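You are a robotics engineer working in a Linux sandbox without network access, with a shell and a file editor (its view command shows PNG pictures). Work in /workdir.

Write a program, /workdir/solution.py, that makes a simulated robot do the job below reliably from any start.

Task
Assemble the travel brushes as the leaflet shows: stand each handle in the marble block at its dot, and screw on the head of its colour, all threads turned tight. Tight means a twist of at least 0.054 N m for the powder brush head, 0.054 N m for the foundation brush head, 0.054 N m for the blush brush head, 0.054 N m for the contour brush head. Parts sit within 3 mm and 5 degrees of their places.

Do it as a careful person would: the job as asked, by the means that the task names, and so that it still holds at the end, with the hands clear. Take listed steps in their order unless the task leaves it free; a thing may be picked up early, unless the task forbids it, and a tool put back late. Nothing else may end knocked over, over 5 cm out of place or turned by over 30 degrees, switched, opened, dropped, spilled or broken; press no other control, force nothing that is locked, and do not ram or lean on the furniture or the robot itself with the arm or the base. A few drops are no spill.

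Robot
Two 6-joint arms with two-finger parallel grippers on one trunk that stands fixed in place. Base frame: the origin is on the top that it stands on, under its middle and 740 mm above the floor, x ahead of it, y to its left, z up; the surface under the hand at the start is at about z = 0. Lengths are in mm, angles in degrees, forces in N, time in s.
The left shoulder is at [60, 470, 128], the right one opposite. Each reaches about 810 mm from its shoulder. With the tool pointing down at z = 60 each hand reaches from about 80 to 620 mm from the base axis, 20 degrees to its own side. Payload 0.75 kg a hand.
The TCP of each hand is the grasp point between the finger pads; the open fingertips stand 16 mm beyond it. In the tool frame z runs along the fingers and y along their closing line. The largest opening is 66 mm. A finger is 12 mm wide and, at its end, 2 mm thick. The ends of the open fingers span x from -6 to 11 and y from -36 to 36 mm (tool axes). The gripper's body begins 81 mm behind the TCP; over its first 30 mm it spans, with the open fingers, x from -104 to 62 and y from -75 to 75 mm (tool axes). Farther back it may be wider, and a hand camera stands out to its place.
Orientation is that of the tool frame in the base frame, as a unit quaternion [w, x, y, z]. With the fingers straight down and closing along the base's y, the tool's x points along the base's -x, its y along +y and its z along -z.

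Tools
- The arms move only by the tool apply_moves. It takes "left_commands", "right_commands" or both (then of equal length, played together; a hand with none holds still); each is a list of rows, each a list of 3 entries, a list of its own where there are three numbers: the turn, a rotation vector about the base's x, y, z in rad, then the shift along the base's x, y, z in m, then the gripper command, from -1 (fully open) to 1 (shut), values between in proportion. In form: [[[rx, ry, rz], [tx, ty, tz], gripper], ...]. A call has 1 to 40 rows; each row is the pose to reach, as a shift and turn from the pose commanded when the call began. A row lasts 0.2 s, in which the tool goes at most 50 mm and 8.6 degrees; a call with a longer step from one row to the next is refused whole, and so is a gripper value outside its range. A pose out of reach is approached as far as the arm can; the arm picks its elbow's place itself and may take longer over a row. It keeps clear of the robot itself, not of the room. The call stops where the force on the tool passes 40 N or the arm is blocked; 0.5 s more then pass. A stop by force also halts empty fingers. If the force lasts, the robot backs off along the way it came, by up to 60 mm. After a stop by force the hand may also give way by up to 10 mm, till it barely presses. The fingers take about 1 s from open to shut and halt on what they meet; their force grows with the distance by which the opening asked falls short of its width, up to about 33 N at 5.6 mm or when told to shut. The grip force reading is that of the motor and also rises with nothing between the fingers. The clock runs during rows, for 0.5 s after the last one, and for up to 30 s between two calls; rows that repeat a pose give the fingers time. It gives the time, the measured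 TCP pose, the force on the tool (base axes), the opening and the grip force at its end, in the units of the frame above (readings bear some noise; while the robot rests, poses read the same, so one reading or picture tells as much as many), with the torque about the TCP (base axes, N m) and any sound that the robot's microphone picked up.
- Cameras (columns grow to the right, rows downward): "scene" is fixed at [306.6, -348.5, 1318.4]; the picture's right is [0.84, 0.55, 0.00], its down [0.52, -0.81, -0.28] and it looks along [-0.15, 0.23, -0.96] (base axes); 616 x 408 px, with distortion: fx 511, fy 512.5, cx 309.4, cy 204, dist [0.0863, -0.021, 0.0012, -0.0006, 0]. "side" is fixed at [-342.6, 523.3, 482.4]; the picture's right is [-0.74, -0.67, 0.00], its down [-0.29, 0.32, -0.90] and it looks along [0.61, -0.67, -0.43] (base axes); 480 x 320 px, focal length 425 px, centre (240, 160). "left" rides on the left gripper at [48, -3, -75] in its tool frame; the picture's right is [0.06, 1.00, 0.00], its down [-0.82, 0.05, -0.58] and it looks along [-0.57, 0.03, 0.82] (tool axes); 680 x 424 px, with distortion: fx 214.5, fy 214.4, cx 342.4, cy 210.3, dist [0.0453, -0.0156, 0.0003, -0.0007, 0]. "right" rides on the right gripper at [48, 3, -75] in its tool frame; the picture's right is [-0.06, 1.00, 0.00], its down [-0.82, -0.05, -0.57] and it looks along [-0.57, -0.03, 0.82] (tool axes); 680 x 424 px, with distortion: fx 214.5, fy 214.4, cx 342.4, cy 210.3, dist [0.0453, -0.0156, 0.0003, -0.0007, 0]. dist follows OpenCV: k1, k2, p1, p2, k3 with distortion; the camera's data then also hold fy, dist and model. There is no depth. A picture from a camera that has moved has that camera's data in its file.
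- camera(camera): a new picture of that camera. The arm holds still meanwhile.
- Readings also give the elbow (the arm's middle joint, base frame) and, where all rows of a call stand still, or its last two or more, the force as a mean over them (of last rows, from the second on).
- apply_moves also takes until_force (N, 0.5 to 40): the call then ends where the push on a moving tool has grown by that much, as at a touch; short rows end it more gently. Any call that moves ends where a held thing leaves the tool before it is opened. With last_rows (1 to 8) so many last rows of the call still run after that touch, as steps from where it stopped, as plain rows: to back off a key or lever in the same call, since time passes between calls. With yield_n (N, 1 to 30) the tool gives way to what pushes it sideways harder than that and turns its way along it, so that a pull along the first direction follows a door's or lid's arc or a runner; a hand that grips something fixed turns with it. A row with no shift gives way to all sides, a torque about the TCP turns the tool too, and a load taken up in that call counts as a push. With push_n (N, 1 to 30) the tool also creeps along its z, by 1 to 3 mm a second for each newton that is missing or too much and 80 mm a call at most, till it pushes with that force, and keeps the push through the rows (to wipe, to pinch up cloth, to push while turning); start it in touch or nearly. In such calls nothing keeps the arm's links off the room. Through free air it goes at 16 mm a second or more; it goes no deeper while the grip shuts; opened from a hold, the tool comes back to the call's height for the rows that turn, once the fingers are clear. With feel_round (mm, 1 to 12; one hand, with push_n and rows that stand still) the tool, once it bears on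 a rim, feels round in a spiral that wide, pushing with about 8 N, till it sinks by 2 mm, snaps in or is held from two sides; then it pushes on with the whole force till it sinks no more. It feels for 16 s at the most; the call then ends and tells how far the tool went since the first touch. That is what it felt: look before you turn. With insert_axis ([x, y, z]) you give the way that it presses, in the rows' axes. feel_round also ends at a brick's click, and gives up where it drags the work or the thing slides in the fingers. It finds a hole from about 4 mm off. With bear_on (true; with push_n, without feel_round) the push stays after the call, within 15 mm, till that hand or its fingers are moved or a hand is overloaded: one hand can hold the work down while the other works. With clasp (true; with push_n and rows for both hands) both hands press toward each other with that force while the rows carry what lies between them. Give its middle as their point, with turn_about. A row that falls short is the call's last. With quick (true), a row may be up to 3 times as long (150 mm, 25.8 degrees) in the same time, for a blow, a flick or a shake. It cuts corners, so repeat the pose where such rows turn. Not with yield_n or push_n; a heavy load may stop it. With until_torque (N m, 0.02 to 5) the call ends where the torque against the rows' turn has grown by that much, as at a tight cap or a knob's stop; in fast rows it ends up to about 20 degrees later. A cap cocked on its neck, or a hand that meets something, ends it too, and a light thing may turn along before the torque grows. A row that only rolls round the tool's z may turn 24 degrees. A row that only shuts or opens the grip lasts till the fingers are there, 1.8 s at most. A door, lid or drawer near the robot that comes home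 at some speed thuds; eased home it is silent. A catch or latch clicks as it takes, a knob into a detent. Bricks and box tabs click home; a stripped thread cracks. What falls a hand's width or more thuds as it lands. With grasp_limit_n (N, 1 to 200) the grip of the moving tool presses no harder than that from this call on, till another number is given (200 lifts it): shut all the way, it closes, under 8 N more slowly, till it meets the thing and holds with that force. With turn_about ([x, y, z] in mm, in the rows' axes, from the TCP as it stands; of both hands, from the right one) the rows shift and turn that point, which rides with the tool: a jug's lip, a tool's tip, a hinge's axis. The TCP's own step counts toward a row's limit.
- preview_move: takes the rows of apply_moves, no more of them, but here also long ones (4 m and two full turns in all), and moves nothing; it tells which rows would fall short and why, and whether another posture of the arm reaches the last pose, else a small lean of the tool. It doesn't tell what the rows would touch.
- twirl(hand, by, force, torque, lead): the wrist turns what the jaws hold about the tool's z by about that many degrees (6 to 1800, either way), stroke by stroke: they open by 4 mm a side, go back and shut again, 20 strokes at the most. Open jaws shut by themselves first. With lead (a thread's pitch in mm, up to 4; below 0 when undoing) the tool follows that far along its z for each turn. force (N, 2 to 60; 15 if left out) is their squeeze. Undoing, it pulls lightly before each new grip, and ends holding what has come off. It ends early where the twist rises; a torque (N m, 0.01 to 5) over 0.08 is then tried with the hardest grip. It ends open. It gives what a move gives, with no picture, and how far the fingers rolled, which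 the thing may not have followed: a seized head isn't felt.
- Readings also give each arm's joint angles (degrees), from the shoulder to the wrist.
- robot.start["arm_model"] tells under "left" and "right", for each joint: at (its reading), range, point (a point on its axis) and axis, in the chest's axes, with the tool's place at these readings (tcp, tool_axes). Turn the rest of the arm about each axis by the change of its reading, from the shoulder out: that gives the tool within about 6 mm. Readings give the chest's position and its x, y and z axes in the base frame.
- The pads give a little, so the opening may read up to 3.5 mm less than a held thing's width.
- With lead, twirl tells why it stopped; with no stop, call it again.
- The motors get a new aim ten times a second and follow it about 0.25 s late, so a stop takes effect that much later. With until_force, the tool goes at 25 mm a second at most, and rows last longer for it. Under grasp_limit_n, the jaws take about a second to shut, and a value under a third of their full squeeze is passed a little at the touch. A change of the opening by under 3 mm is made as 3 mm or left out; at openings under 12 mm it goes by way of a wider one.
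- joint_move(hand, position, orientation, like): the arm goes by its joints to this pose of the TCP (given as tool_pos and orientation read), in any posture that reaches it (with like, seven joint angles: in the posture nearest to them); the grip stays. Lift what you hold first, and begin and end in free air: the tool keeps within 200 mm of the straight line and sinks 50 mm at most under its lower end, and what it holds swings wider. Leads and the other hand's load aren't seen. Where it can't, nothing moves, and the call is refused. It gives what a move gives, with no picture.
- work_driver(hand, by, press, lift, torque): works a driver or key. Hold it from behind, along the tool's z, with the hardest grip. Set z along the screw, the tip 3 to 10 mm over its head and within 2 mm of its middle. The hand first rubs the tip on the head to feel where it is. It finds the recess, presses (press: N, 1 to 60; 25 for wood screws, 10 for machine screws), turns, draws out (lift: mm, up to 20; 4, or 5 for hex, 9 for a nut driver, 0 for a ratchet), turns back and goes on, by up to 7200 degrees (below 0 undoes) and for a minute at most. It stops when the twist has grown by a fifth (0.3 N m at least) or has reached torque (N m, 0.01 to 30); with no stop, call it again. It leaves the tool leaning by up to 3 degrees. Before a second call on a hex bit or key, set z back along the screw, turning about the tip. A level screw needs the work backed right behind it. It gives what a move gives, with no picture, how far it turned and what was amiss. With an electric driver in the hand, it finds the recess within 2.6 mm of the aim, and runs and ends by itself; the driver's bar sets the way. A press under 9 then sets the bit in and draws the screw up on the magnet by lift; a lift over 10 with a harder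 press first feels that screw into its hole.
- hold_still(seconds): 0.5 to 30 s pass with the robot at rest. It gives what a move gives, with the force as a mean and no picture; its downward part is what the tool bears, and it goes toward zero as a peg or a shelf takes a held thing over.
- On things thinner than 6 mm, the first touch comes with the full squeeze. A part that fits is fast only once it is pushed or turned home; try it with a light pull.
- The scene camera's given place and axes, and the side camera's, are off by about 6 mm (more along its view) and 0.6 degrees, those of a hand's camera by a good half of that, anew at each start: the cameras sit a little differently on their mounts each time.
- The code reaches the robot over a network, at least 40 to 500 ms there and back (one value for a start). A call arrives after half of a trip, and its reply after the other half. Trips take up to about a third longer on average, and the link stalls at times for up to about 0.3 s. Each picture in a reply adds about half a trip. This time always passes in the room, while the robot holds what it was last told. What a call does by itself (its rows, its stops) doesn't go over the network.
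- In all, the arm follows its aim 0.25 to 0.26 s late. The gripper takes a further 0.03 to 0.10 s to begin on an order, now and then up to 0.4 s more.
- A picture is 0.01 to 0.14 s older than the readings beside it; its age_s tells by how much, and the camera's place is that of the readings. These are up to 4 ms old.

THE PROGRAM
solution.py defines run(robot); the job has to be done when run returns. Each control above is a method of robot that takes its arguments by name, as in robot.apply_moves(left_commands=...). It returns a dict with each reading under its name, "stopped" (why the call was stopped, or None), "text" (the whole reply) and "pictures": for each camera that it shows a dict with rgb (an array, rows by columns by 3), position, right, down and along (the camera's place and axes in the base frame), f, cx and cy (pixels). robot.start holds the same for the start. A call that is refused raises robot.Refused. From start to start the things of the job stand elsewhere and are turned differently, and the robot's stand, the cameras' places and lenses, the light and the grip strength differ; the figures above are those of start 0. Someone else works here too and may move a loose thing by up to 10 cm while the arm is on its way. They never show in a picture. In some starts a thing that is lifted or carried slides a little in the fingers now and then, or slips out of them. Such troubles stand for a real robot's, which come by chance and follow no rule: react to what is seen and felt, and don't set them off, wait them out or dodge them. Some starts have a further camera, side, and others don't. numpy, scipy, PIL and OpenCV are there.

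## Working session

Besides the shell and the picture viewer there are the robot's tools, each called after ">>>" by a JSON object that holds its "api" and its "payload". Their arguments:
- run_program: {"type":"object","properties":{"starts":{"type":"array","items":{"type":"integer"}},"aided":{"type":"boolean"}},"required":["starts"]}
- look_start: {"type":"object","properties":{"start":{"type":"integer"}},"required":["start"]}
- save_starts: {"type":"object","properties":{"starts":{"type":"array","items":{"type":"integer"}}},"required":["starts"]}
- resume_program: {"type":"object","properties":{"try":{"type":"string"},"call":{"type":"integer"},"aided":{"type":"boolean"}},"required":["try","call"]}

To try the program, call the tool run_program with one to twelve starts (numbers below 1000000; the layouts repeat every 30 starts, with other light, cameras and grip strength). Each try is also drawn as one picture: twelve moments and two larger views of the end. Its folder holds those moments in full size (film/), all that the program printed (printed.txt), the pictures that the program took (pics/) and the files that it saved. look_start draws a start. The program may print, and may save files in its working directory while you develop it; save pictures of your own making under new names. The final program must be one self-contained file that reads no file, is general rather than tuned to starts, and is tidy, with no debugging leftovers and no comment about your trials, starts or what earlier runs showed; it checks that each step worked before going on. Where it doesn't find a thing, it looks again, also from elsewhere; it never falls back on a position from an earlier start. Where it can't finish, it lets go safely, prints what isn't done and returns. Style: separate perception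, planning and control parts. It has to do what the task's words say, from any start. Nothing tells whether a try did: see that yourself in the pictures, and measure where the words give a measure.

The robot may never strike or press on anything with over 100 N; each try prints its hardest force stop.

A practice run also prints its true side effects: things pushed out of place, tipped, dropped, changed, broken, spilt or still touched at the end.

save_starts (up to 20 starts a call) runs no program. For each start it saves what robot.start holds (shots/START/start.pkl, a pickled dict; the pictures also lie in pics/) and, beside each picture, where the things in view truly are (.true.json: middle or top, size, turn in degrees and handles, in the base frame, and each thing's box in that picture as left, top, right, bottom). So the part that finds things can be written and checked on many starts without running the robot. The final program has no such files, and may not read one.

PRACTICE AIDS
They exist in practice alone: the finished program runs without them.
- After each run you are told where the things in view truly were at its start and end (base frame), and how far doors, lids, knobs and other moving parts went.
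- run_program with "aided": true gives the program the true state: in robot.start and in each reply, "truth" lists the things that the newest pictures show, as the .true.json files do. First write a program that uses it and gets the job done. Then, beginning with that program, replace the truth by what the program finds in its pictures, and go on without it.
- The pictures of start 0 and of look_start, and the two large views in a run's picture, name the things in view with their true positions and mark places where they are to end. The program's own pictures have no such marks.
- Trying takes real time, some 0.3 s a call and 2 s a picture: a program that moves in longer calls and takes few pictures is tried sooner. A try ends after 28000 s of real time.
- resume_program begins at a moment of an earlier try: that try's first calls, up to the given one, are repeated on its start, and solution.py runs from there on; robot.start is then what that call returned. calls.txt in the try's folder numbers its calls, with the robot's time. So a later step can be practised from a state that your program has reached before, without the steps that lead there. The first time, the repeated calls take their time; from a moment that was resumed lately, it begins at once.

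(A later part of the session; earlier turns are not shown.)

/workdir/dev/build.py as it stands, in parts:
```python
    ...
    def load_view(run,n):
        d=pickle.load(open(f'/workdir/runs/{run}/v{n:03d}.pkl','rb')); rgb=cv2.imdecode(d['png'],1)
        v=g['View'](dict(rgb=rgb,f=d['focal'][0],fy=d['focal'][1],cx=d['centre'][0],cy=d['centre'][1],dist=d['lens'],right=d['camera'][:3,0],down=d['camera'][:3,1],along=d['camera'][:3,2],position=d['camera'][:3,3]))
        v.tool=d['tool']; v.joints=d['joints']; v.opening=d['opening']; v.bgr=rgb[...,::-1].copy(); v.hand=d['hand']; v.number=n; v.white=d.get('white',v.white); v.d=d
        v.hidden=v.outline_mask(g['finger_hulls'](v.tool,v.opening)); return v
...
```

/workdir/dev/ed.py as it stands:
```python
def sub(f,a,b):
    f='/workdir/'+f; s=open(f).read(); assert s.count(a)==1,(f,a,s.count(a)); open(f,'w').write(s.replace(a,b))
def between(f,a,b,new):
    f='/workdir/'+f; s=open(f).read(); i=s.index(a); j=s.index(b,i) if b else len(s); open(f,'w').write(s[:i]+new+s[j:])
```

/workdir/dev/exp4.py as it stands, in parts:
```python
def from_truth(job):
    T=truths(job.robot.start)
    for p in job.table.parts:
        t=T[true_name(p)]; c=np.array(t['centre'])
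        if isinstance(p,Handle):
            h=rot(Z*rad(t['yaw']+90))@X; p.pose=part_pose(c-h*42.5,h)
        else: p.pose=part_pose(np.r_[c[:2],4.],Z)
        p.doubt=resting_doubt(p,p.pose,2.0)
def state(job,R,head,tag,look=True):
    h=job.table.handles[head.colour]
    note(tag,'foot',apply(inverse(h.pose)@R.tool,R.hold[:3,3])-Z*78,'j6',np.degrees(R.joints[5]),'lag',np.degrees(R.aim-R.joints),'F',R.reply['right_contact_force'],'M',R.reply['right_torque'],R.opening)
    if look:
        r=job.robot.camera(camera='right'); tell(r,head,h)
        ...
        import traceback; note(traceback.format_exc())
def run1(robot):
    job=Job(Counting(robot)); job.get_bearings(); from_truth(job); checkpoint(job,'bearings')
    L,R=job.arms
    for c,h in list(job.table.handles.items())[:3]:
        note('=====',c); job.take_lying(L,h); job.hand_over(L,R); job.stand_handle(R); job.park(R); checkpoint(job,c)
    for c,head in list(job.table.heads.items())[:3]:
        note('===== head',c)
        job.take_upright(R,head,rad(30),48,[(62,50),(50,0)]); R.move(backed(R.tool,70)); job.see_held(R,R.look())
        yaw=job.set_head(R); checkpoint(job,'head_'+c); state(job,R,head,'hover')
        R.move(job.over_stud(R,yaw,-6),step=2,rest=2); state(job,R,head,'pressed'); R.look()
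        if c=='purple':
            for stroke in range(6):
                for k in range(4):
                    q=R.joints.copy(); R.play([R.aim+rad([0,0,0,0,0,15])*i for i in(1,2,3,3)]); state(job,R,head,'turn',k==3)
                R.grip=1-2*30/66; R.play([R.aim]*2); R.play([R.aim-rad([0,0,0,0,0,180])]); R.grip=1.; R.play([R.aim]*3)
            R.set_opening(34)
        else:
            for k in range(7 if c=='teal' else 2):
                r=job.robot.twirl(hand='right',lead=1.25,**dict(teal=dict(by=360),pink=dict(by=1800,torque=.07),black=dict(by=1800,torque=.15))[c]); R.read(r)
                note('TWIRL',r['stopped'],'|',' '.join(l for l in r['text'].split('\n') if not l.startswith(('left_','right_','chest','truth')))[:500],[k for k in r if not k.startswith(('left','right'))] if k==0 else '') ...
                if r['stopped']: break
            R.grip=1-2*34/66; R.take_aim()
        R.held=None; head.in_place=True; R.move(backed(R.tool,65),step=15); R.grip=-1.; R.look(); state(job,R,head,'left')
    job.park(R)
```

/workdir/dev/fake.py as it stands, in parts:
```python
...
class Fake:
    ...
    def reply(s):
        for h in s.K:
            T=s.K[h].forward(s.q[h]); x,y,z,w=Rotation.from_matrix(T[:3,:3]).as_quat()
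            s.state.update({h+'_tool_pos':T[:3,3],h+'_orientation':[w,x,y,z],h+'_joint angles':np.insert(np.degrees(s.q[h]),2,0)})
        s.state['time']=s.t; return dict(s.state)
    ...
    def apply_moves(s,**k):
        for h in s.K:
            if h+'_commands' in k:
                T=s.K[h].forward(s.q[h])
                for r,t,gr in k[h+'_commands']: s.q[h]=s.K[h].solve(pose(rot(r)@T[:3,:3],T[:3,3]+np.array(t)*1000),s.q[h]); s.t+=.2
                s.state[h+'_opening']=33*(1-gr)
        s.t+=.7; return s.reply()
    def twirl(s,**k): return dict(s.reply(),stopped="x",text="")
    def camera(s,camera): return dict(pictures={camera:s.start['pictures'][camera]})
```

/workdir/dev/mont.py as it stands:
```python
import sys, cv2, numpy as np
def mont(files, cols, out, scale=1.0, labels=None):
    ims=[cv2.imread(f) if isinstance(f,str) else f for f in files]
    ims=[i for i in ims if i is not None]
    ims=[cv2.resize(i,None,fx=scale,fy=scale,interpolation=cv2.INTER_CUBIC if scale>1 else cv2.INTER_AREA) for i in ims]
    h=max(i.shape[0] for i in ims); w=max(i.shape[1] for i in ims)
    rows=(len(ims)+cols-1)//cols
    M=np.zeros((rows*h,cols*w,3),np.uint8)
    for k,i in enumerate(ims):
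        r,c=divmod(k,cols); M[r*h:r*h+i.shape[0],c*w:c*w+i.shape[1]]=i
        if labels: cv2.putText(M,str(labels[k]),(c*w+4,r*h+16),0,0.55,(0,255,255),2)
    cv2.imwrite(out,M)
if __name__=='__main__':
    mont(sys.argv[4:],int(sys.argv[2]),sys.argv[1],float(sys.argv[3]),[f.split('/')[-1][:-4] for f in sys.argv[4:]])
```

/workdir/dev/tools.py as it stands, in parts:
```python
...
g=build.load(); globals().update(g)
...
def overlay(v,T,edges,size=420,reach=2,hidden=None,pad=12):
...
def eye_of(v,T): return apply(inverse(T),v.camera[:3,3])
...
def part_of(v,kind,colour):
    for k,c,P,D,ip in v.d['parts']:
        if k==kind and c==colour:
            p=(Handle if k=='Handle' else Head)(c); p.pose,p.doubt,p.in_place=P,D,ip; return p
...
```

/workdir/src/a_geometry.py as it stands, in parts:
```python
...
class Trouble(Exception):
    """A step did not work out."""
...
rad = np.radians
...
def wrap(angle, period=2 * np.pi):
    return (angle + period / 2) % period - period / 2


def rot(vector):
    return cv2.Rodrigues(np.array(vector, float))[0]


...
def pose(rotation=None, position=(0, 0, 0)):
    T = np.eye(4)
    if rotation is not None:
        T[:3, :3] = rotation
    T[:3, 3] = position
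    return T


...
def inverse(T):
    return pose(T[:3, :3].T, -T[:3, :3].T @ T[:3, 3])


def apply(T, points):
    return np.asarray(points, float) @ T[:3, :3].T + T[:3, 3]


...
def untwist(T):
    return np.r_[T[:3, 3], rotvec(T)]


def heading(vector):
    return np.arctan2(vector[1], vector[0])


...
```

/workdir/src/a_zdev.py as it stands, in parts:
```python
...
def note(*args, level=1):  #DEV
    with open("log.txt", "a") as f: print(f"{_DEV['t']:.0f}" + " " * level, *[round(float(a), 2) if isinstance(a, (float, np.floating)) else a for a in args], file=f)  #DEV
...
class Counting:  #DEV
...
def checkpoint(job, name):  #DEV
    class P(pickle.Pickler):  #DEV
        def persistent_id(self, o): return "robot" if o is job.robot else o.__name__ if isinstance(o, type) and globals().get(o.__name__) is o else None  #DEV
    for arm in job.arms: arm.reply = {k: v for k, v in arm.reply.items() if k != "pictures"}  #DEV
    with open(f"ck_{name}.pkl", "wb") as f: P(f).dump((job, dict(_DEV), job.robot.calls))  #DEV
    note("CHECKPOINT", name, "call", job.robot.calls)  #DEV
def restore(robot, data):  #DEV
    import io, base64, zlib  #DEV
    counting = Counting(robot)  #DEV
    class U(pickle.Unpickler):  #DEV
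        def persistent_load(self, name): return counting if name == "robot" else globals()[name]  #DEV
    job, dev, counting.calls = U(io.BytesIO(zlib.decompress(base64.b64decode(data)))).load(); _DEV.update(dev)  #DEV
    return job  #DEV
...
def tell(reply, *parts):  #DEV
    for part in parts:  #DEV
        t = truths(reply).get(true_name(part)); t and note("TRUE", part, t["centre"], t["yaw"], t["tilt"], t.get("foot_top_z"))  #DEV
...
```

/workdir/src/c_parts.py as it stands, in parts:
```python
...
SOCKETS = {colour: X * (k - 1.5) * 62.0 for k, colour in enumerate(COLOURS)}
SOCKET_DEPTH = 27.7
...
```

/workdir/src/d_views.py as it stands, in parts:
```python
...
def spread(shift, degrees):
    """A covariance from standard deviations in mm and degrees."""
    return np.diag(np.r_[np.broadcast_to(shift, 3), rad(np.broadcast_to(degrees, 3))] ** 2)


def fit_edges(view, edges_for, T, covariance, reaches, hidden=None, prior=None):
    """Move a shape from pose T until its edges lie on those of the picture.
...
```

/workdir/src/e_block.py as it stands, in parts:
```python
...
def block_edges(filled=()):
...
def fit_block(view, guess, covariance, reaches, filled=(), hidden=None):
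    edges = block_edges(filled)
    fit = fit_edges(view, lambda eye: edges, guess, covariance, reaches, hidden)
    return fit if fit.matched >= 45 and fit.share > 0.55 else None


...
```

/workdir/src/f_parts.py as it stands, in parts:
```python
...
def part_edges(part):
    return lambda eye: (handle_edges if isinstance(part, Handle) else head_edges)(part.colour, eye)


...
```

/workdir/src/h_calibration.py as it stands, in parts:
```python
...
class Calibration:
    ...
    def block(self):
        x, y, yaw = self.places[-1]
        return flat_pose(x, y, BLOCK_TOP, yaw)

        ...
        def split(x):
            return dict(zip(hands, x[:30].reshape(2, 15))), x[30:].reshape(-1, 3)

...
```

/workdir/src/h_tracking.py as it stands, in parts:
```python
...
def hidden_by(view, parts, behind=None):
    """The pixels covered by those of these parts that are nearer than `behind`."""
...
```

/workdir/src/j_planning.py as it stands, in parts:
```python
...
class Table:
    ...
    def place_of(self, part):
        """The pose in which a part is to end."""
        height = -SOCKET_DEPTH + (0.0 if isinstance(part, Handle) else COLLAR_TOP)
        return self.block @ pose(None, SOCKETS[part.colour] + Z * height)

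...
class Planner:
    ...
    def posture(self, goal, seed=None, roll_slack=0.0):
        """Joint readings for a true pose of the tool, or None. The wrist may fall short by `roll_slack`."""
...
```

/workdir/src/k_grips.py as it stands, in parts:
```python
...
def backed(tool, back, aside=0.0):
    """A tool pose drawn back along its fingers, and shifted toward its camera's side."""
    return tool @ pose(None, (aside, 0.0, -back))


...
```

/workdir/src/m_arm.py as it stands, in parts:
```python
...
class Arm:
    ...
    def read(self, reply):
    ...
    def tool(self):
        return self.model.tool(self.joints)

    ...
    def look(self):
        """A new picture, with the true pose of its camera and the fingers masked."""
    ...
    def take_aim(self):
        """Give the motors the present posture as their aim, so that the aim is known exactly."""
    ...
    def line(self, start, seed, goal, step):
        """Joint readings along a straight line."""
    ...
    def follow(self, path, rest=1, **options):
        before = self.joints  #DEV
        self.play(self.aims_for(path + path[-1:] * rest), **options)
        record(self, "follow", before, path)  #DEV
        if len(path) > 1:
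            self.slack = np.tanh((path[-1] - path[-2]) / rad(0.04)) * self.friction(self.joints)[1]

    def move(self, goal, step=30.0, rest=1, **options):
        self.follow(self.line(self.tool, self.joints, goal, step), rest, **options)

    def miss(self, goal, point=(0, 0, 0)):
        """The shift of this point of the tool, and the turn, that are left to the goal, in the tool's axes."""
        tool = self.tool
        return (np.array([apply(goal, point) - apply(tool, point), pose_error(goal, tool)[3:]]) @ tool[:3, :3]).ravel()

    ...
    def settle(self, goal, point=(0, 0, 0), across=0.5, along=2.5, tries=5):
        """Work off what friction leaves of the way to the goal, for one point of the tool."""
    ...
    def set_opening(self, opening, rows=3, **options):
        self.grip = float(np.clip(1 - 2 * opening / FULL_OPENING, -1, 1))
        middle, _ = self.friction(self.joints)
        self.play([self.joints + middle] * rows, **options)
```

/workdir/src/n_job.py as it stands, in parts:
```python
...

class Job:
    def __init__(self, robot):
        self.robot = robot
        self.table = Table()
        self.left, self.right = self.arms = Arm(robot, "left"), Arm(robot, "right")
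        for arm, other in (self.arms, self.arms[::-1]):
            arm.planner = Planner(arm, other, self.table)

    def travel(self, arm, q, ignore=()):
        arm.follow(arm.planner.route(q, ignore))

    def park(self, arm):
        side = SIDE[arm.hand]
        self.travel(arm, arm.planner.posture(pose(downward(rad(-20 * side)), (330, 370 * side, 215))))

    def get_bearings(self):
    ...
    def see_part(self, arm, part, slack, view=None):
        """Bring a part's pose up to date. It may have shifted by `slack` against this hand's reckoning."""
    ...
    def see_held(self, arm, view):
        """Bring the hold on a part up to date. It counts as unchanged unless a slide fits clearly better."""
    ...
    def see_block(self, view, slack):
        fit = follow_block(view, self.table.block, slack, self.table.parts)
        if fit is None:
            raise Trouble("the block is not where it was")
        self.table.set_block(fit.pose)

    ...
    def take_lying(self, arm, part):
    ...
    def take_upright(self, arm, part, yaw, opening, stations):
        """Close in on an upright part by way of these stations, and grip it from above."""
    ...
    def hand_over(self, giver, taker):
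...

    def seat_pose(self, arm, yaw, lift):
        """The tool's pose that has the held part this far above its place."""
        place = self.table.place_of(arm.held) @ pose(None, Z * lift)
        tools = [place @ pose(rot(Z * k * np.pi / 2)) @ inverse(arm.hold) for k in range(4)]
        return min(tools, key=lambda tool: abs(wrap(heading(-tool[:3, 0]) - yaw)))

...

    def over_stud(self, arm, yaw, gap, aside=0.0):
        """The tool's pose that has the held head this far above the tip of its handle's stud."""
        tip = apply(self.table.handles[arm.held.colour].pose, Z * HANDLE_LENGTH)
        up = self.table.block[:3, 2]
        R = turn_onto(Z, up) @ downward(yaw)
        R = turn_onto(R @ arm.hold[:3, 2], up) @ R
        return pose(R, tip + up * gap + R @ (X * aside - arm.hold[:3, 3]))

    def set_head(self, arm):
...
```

View /workdir/view/m.png

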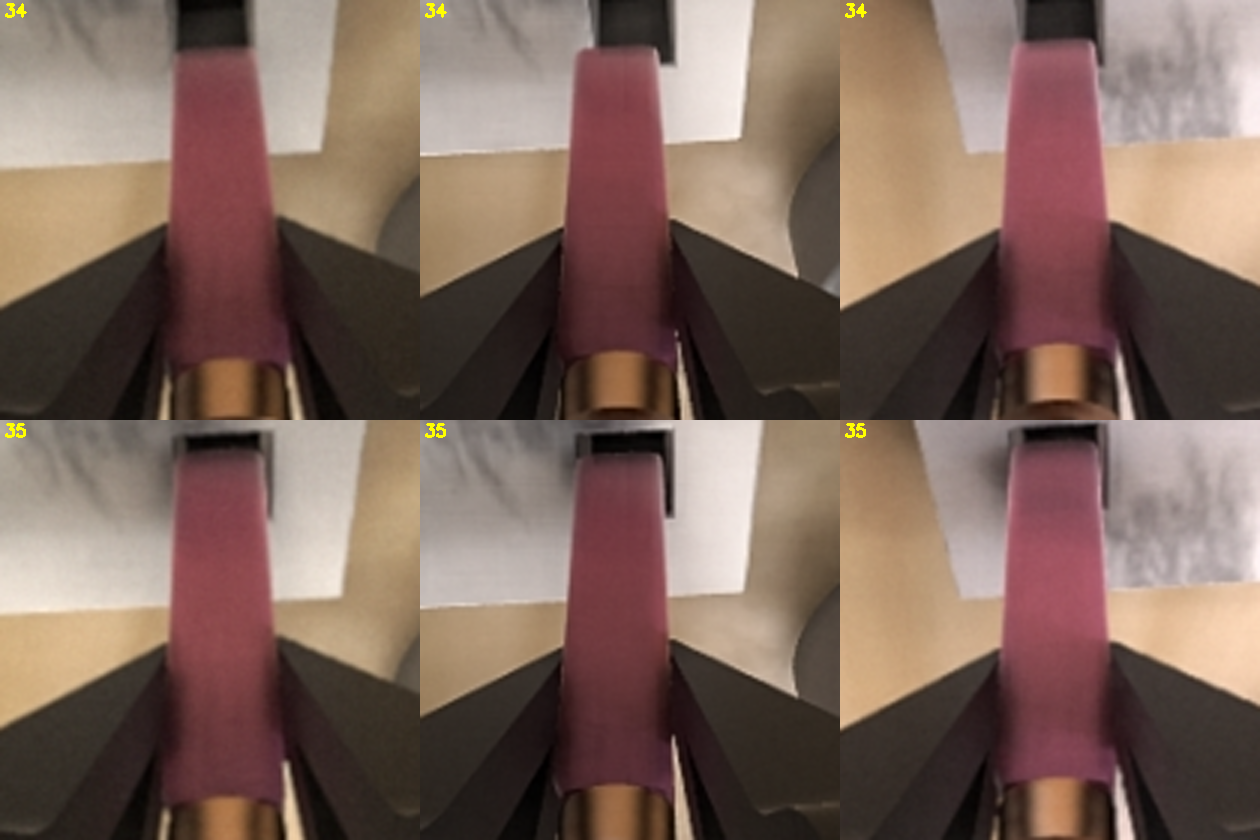

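```bash
cd /workdir; cat > /tmp/t.py <<'EOF'
import sys; sys.path.insert(0,'/workdir/dev')
from tools import *
g['LEVEL']=0
ims=[]
for s in (9,20,7):
    run=f'017_start{s}'
    for n in (32,33,34,35):
        v=load_view(run,n); p=part_of(v,'Handle','pink'); hold=inverse(v.tool)@p.pose
        f=fit_edges(v,part_edges(p),p.pose,spread([4,.5,4],[.5,4,.5]),(6,4,3,2,2,2))
        h=inverse(v.tool)@f.pose
        print(s,n,'prior',hold[:3,3],hold[0,2]*57.3,'free',h[:3,3],(h[0,2]*57.3).round(1),round(f.share,2),end=' ')
        if n>32:
            t=part_of(v,'Handle','teal')
            b=fit_block(v,v.d['block'],spread(3,1.5),(6,4,3,2,2),['teal'],hidden_by(v,[p,t]))
            B=b.pose@pose(None,SOCKETS['pink'])
            print('butt in socket frame prior',apply(inverse(B),p.pose[:3,3]),'free',apply(inverse(B),f.pose[:3,3]),'blk',untwist(inverse(v.d['block'])@b.pose)*[1,1,1,57,57,57],end='')
        print()
        if n==35: ims.append(overlay(v,f.pose,part_edges(p)(eye_of(v,f.pose)),440)); ims.append(overlay(v,b.pose,block_edges(['teal']),440,2,hidden_by(v,[p,t]),-60))
mont(ims[::2]+ims[1::2],3,'/workdir/view/m.png',1,[9,20,7]*2)
EOF
python3 /tmp/t.py
```

```text
9 32 prior [19.72  0.53 58.57] -19.271904724255876 free [19.68  0.17 55.32] -18.6 0.68 
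9 33 prior [19.4  -0.08 55.92] -18.762172668915902 free [19.63  0.06 55.37] -18.6 0.72 butt in socket frame prior [-0.84 -0.1  48.95] free [-0.97 -0.51 49.39] blk [-0.56  0.05 -1.46 -0.34  0.05  0.  ]
9 34 prior [19.33  0.01 55.62] -18.682512564555356 free [19.23  0.08 55.42] -18.2 0.79 butt in socket frame prior [-0.94  0.8  13.05] free [-1.01  0.83 13.27] blk [ 0.17 -0.91  0.48  0.17 -0.04 -0.04]
9 35 prior [19.27  0.16 55.52] -18.58383519371931 free [23.48  0.74 53.26] -23.8 0.76 butt in socket frame prior [ 1.25  4.45 -0.83] free [ 0.67 -0.28 -0.17] blk [ 0.4  -0.36 -0.26  0.03 -0.04 -0.05]
20 32 prior [21.38  0.82 57.06] -19.797035737750644 free [21.2   0.39 55.35] -18.9 0.79 
20 33 prior [20.65  0.15 56.58] -19.54786759712889 free [21.15  0.09 55.54] -19.1 0.74 butt in socket frame prior [ 6.28  0.11 47.02] free [ 6.34 -0.73 47.81] blk [-0.15 -0.06 -0.79 -0.35  0.27  0.1 ]
20 34 prior [21.11  0.18 56.63] -19.500116528490246 free [20.94  0.13 55.49] -18.8 0.92 butt in socket frame prior [ 2.79  0.8  14.66] free [ 2.84  0.57 15.78] blk [ 0.32 -0.21  0.62  0.09 -0.13 -0.04]
20 35 prior [20.76  0.26 56.09] -19.35614526500004 free [24.11  0.84 53.93] -23.0 0.84 butt in socket frame prior [ 1.45  4.07 -0.36] free [0.87 0.18 0.49] blk [ 0.23 -0.27 -0.23  0.07  0.01 -0.02]
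7 32 prior [21.24  0.47 57.78] -19.556021739852824 free [21.    0.29 58.85] -19.0 0.73 
7 33 prior [21.64  0.29 58.14] -19.377854755425588 free [20.94  0.26 58.96] -19.0 0.72 butt in socket frame prior [ 0.66  2.36 46.78] free [ 0.64  1.41 46.27] blk [-0.08  0.87 -0.67  2.04  0.25 -0.08]
7 34 prior [21.21  0.24 57.85] -19.299406004362748 free [20.86  0.32 58.71] -18.8 0.79 butt in socket frame prior [-1.5   0.15 14.16] free [-1.43 -0.47 13.46] blk [ 0.41  0.05 -0.22 -0.51 -0.11  0.1 ]
7 35 prior [21.33  0.11 58.51] -19.200213489514848 free [24.89  0.73 56.83] -23.6 0.76 butt in socket frame prior [-1.59 -3.5  -0.  ] free [-0.95  0.42  0.32] blk [ 0.04  0.1   0.39 -0.03 -0.11  0.03]
```

View /workdir/view/m.png

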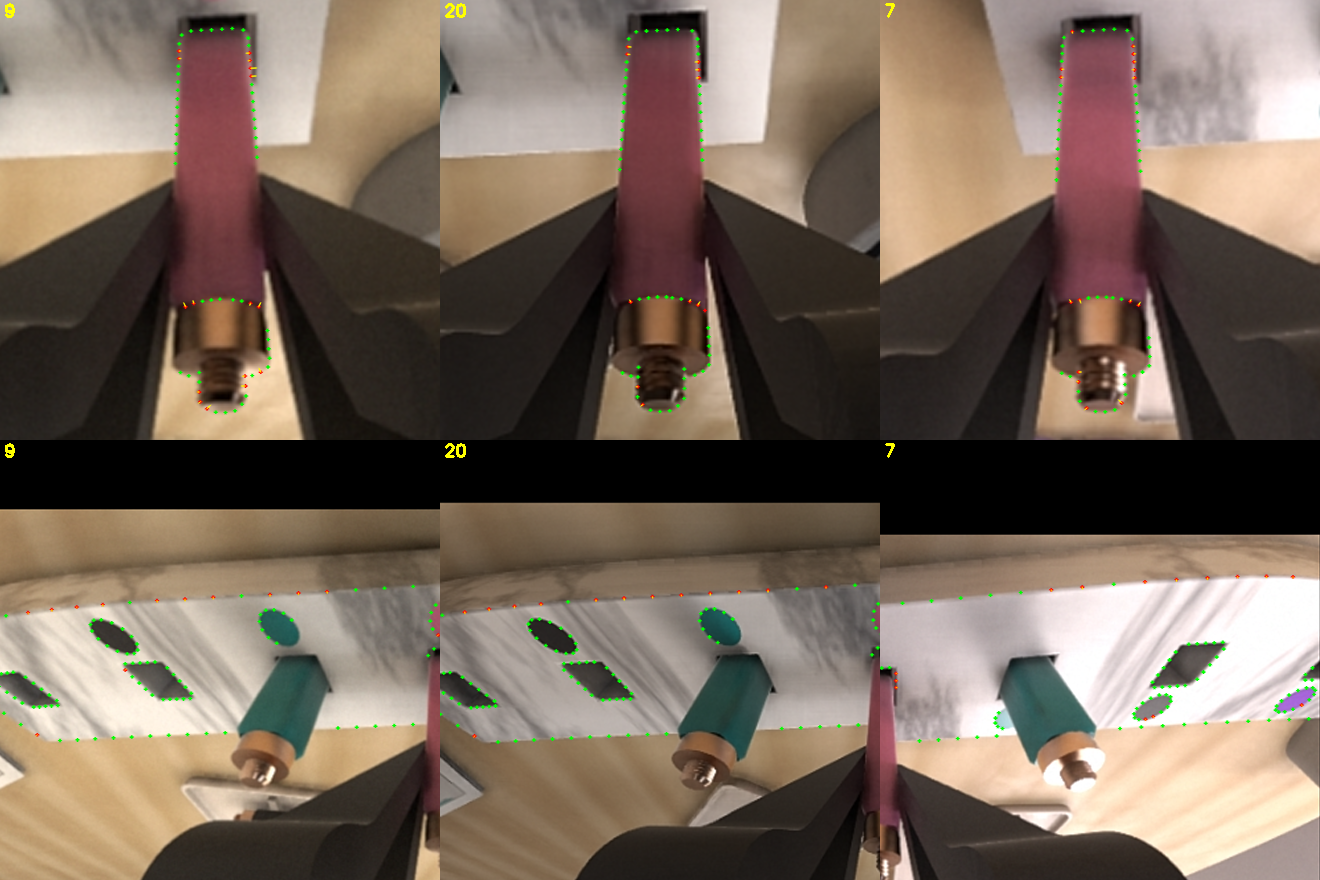

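```bash
cd /workdir
grep -h CHECK runs/017_start*/log.txt
cat > /tmp/e.py <<'EOF'
import sys; sys.path.insert(0,'/workdir/dev')
from ed import *
f='src/n_job.py'
between(f,'    def seat_pose(','    def over_stud(','''    def seat_pose(self, arm, yaw, height, aside=0.0, tilt=0.0):
        """The tool's pose that has the butt this high over the block's top, by its socket.

        With a tilt, one corner of the butt is lowest; `aside` shifts the butt along both faces toward that corner.
        """
        mouth = self.table.block @ pose(None, SOCKETS[arm.held.colour])
        corner = np.round(mouth[:3, :3].T @ rot(Z * yaw) @ [1, 1, 0])
        place = mouth @ pose(rot(np.cross(Z, corner) * tilt), corner * aside + Z * height)
        tools = [place @ pose(rot(Z * k * np.pi / 2)) @ inverse(arm.hold) for k in range(4)]
        return min(tools, key=lambda tool: abs(wrap(heading(-tool[:3, 0]) - yaw)))

    def butt_place(self, arm):
        return apply(inverse(self.table.block) @ arm.tool, arm.hold[:3, 3]) - SOCKETS[arm.held.colour]

    def hover(self, arm):
        for turn in rad([90, -90]):
            yaw = heading(self.table.block[:3, 0]) + turn
            q = arm.planner.posture(self.seat_pose(arm, yaw, 45, -2, TILT))
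            if q is not None and abs(q[5]) < rad(165):
                break
        self.travel(arm, q)
        view = arm.look()
        self.see_held(arm, view)
        self.see_block(view, 7.0)
        arm.move(self.seat_pose(arm, yaw, 14, -2, TILT), step=12)
        return yaw

    def enter_socket(self, arm, yaw):
        """Dip the butt's low corner into the socket, slide it into the socket's corner, and let it down."""
        butt = arm.hold[:3, 3]
        arm.move(self.seat_pose(arm, yaw, 6, -2, TILT), step=6)
        arm.settle(self.seat_pose(arm, yaw, 6, -2, TILT), butt, across=1.0, along=3.0, tries=3)
        log = [self.butt_place(arm)]  #DEV
        arm.move(self.seat_pose(arm, yaw, -0.5, -2, TILT), step=3)
        log += [self.butt_place(arm)]  #DEV
        arm.pass_through([self.seat_pose(arm, yaw, *stop) for stop in
                          ((-1.5, 0.0, TILT), (-2.0, 2.0, TILT), (-3.5, 2.0, TILT), (-7.0, 0.5, TILT * 0.7))], step=1.5)
        log += [self.butt_place(arm)]  #DEV
        note("enter", *log, arm.reply[arm.hand + "_contact_force"])  #DEV
        return self.butt_place(arm)[2] < -3.0

    def stand_handle(self, arm):
        handle = arm.held
        yaw = self.hover(arm)
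        for _ in range(5):
            view = arm.look()
            self.see_held(arm, view)
            self.see_block(view, 1.5)
            if self.enter_socket(arm, yaw):
                break
            arm.move(self.seat_pose(arm, yaw, 14, -2, TILT), step=6)
        else:
            raise Trouble(f"{handle} does not go into its socket")
        arm.pass_through([self.seat_pose(arm, yaw, -10), self.seat_pose(arm, yaw, -SOCKET_DEPTH)], step=3)
        note("seated", self.butt_place(arm), arm.reply[arm.hand + "_contact_force"])  #DEV
        arm.set_opening(30)
        arm.held, handle.in_place = None, True
        handle.pose = self.table.place_of(handle)
        arm.move(backed(arm.tool, 55), step=15)
        arm.grip = -1.0
        handle.doubt = spread([0.5, 0.5, 0.5], [0.5, 0.5, 2.0])
        view = arm.look()
        self.see_block(view, 2.0)
        self.see_part(arm, handle, 0.1, view)
        tell(self.robot.camera(camera="scene"), handle)  #DEV

''')
sub(f,"class Job:","TILT = rad(9)\n\n\nclass Job:")
sub('src/m_arm.py','''    def miss(self''','''    def pass_through(self, goals, step):
        path, start = [self.joints], self.tool
        for goal in goals:
            path, start = path + self.line(start, path[-1], goal, step), goal
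        self.follow(path[1:])

    def miss(self''')
EOF
python3 /tmp/e.py
python3 - <<'EOF'
s=open('/workdir/dev/exp4.py').read()
open('/workdir/dev/x_common.py','w').write(s[:s.index('def run1')])
EOF
cat > dev/exp6.py <<'EOF'
def brief(r): return ' '.join(l for l in r['text'].split('\n') if not l.startswith(('left_','right_','chest','truth','time')))[:400]
def heads(job):
    L,R=job.arms; head=job.table.heads['teal']
    job.take_upright(R,head,rad(30),48,[(62,50),(50,0)]); R.move(backed(R.tool,70)); job.see_held(R,R.look())
    yaw=job.set_head(R); checkpoint(job,'head'); state(job,R,head,'hover'); R.look()
    R.move(job.over_stud(R,yaw,-4),step=2,rest=2); state(job,R,head,'pressed'); R.look()
    for k in range(6):
        r=job.robot.twirl(hand='right',lead=1.25,by=360); R.read(r)
        note('TWIRL',r['stopped'],'|',brief(r)); state(job,R,head,'twirled'); R.look()
        if r['stopped']: break
    R.grip=1-2*34/66; R.take_aim()
    R.held=None; head.in_place=True; R.move(backed(R.tool,65),step=15); R.grip=-1.; R.look(); state(job,R,head,'left')
def run1(robot):
    if robot.start['time']>1: return heads(restore(robot,SAVED))
    job=Job(Counting(robot)); job.get_bearings(); from_truth(job)
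    L,R=job.arms; h=job.table.handles['teal']
    job.take_lying(L,h); job.hand_over(L,R); yaw=job.hover(R); checkpoint(job,'hover'); rng=np.random.default_rng(1)
    for k in range(12):
        view=R.look(); job.see_held(R,view); job.see_block(view,1.5)
        e=np.r_[rng.normal(0,.7,2),0]; job.table.block=job.table.block@pose(None,e)
        if k<9: note('TRIAL',e,job.enter_socket(R,yaw))
        else:
            R.move(job.seat_pose(R,yaw,3,1.5),step=6)
            r=job.robot.apply_moves(right_commands=[[[0,0,0],[0,0,0],1.]]*2,push_n=8,feel_round=4,insert_axis=[0,0,-1]); R.read(r); note('FEEL',e,r['stopped'],brief(r),job.butt_place(R)); R.take_aim()
        if job.butt_place(R)[2]<-3: R.move(job.seat_pose(R,yaw,-2,0,TILT*.5),step=5)
        R.move(job.seat_pose(R,yaw,14,-2,TILT),step=5)
    job.stand_handle(R); job.park(R); checkpoint(job,'teal'); heads(job)
EOF
cat dev/x_common.py dev/exp6.py > dev/x.py; sed -i 's/def twirl(s,\*\*k)/def twirl(s,**k)/; s/s.t+=.7; return s.reply()/s.t+=.7; return dict(s.reply(),stopped=None,text="")/' dev/fake.py; python3 dev/t_fake.py dev/x.py 9 2>&1 | tail; python3 dev/build.py dev/x.py runs/017_start7/ck_teal.pkl
```

```text
54  CHECKPOINT bearings call 33
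121  CHECKPOINT teal call 72
58  CHECKPOINT bearings call 33
133  CHECKPOINT teal call 72
72  CHECKPOINT bearings call 33
156  CHECKPOINT teal call 73
gap left the teal handle 11 [  57.   -8.  141.   -0.   47. -119.]
gap right the teal handle 11 [ 60.   0.  86.  10.  77. -31.]
gap right the teal head 11 [ 52.  -5. 138.   0.  47.  22.]
9 sim 184 cpu 3
```

```bash
cd /workdir; grep CHECK runs/017_start7/log.txt; sed -n 70,75p runs/017_start7/calls.txt | cut -c1-150
```

```text
58  CHECKPOINT bearings call 33
133  CHECKPOINT teal call 72
70 126.3 s camera
71 126.6 s camera
72 132.8 s apply_moves
73 140.5 s apply_moves
74 140.6 s camera
75 142.0 s apply_moves
```

>>> {"api": "run_program", "payload": {"starts": [9,20], "aided": true}}

```text
start 9: the program ran to its end; ended at 641 s after 210 calls; force stops 0; side effects: none; picture: runs/018_start9/film.png
truly, at the start (base frame, mm): marble block middle [217.0, -24.0, 18.0], turned 20.0 degrees; pink brush handle middle [217.0, 183.0, 19.0], turned -86.0 degrees; teal brush handle middle [211.0, 273.0, 19.0], turned -86.0 degrees; black brush handle middle [220.0, 138.0, 19.0], turned -86.0 degrees; purple brush handle middle [214.0, 228.0, 19.0], turned -86.0 degrees; powder brush head middle [294.0, -343.0, 33.0], turned -83.0 degrees; foundation brush head middle [215.0, -272.0, 30.0], turned -83.0 degrees; blush brush head middle [285.0, -263.0, 29.0], turned -83.0 degrees; contour brush head middle [225.0, -351.0, 26.0], turned -83.0 degrees; brush head tray middle [255.0, -307.0, 6.0], turned -83.0 degrees; leaflet middle [503.0, -71.0, 133.0], turned -90.0 degrees; handle tray middle [217.0, 205.0, 6.0], turned -86.0 degrees; lilac pyjama shorts middle [289.0, 474.0, 34.0], its own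 corners (two of the hem, then the upper outer ends) [[279.0, 428.0, 1.0], [408.0, 437.0, 1.0], [407.0, 542.0, 5.0], [259.0, 567.0, 2.0]], the middle of its top edge [365.0, 494.0, 1.0], 18% lying open
truly, at the end (base frame, mm): marble block middle [217.0, -24.0, 18.0], turned 20.0 degrees; pink brush handle middle [217.0, 183.0, 19.0], turned -86.0 degrees; teal brush handle middle [188.0, -35.0, 51.0], turned -160.0 degrees; black brush handle middle [220.0, 138.0, 19.0], turned -86.0 degrees; purple brush handle middle [214.0, 228.0, 19.0], turned -86.0 degrees; powder brush head middle [294.0, -343.0, 33.0], turned -83.0 degrees; foundation brush head middle [188.0, -35.0, 116.0], turned 148.0 degrees; blush brush head middle [284.0, -263.0, 29.0], turned -83.0 degrees; contour brush head middle [225.0, -352.0, 26.0], turned -83.0 degrees; lilac pyjama shorts middle [289.0, 474.0, 34.0], its own corners (two of the hem, then the upper outer ends) [[279.0, 428.0, 1.0], [408.0, 437.0, 1.0], [407.0, 542.0, 5.0], [259.0, 567.0, 2.0]], the middle of its top edge [365.0, 494.0, 1.0], 18% lying open; handle tray middle [217.0, 205.0, 6.0], turned -86.0 degrees; leaflet middle [503.0, -71.0, 133.0], turned -90.0 degrees; brush head tray middle [254.0, -307.0, 6.0], turned -83.0 degrees

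start 20: the program ran to its end; ended at 358 s after 212 calls; force stops 0; side effects: none; picture: runs/018_start20/film.png
truly, at the start (base frame, mm): marble block middle [209.0, -31.0, 18.0], turned 16.0 degrees; pink brush handle middle [197.0, 183.0, 19.0], turned -121.0 degrees; teal brush handle middle [243.0, 260.0, 19.0], turned -121.0 degrees; black brush handle middle [173.0, 144.0, 19.0], turned -121.0 degrees; purple brush handle middle [220.0, 221.0, 19.0], turned -121.0 degrees; powder brush head middle [291.0, -310.0, 33.0], turned -83.0 degrees; foundation brush head middle [211.0, -240.0, 30.0], turned -83.0 degrees; blush brush head middle [280.0, -231.0, 29.0], turned -83.0 degrees; contour brush head middle [221.0, -319.0, 26.0], turned -83.0 degrees; handle tray middle [210.0, 201.0, 6.0], turned -121.0 degrees; leaflet middle [476.0, -81.0, 133.0], turned -98.0 degrees; brush head tray middle [251.0, -275.0, 6.0], turned -83.0 degrees; lilac pyjama shorts middle [289.0, 474.0, 34.0], its own corners (two of the hem, then the upper outer ends) [[279.0, 428.0, 1.0], [408.0, 437.0, 1.0], [407.0, 541.0, 5.0], [259.0, 567.0, 2.0]], the middle of its top edge [365.0, 494.0, 1.0], 18% lying open
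truly, at the end (base frame, mm): marble block middle [209.0, -31.0, 18.0], turned 16.0 degrees; pink brush handle middle [197.0, 183.0, 19.0], turned -121.0 degrees; teal brush handle middle [179.0, -39.0, 51.0], turned -167.0 degrees; black brush handle middle [173.0, 144.0, 19.0], turned -121.0 degrees; purple brush handle middle [220.0, 221.0, 19.0], turned -121.0 degrees; powder brush head middle [290.0, -310.0, 33.0], turned -82.0 degrees; foundation brush head middle [179.0, -39.0, 116.0], turned 160.0 degrees; blush brush head middle [279.0, -231.0, 29.0], turned -82.0 degrees; contour brush head middle [221.0, -320.0, 26.0], turned -82.0 degrees; lilac pyjama shorts middle [289.0, 474.0, 34.0], its own corners (two of the hem, then the upper outer ends) [[279.0, 428.0, 1.0], [408.0, 437.0, 1.0], [407.0, 541.0, 5.0], [259.0, 567.0, 2.0]], the middle of its top edge [365.0, 494.0, 1.0], 18% lying open; handle tray middle [210.0, 201.0, 6.0], turned -121.0 degrees; brush head tray middle [250.0, -275.0, 6.0], turned -82.0 degrees; leaflet middle [476.0, -81.0, 133.0], turned -98.0 degrees
```

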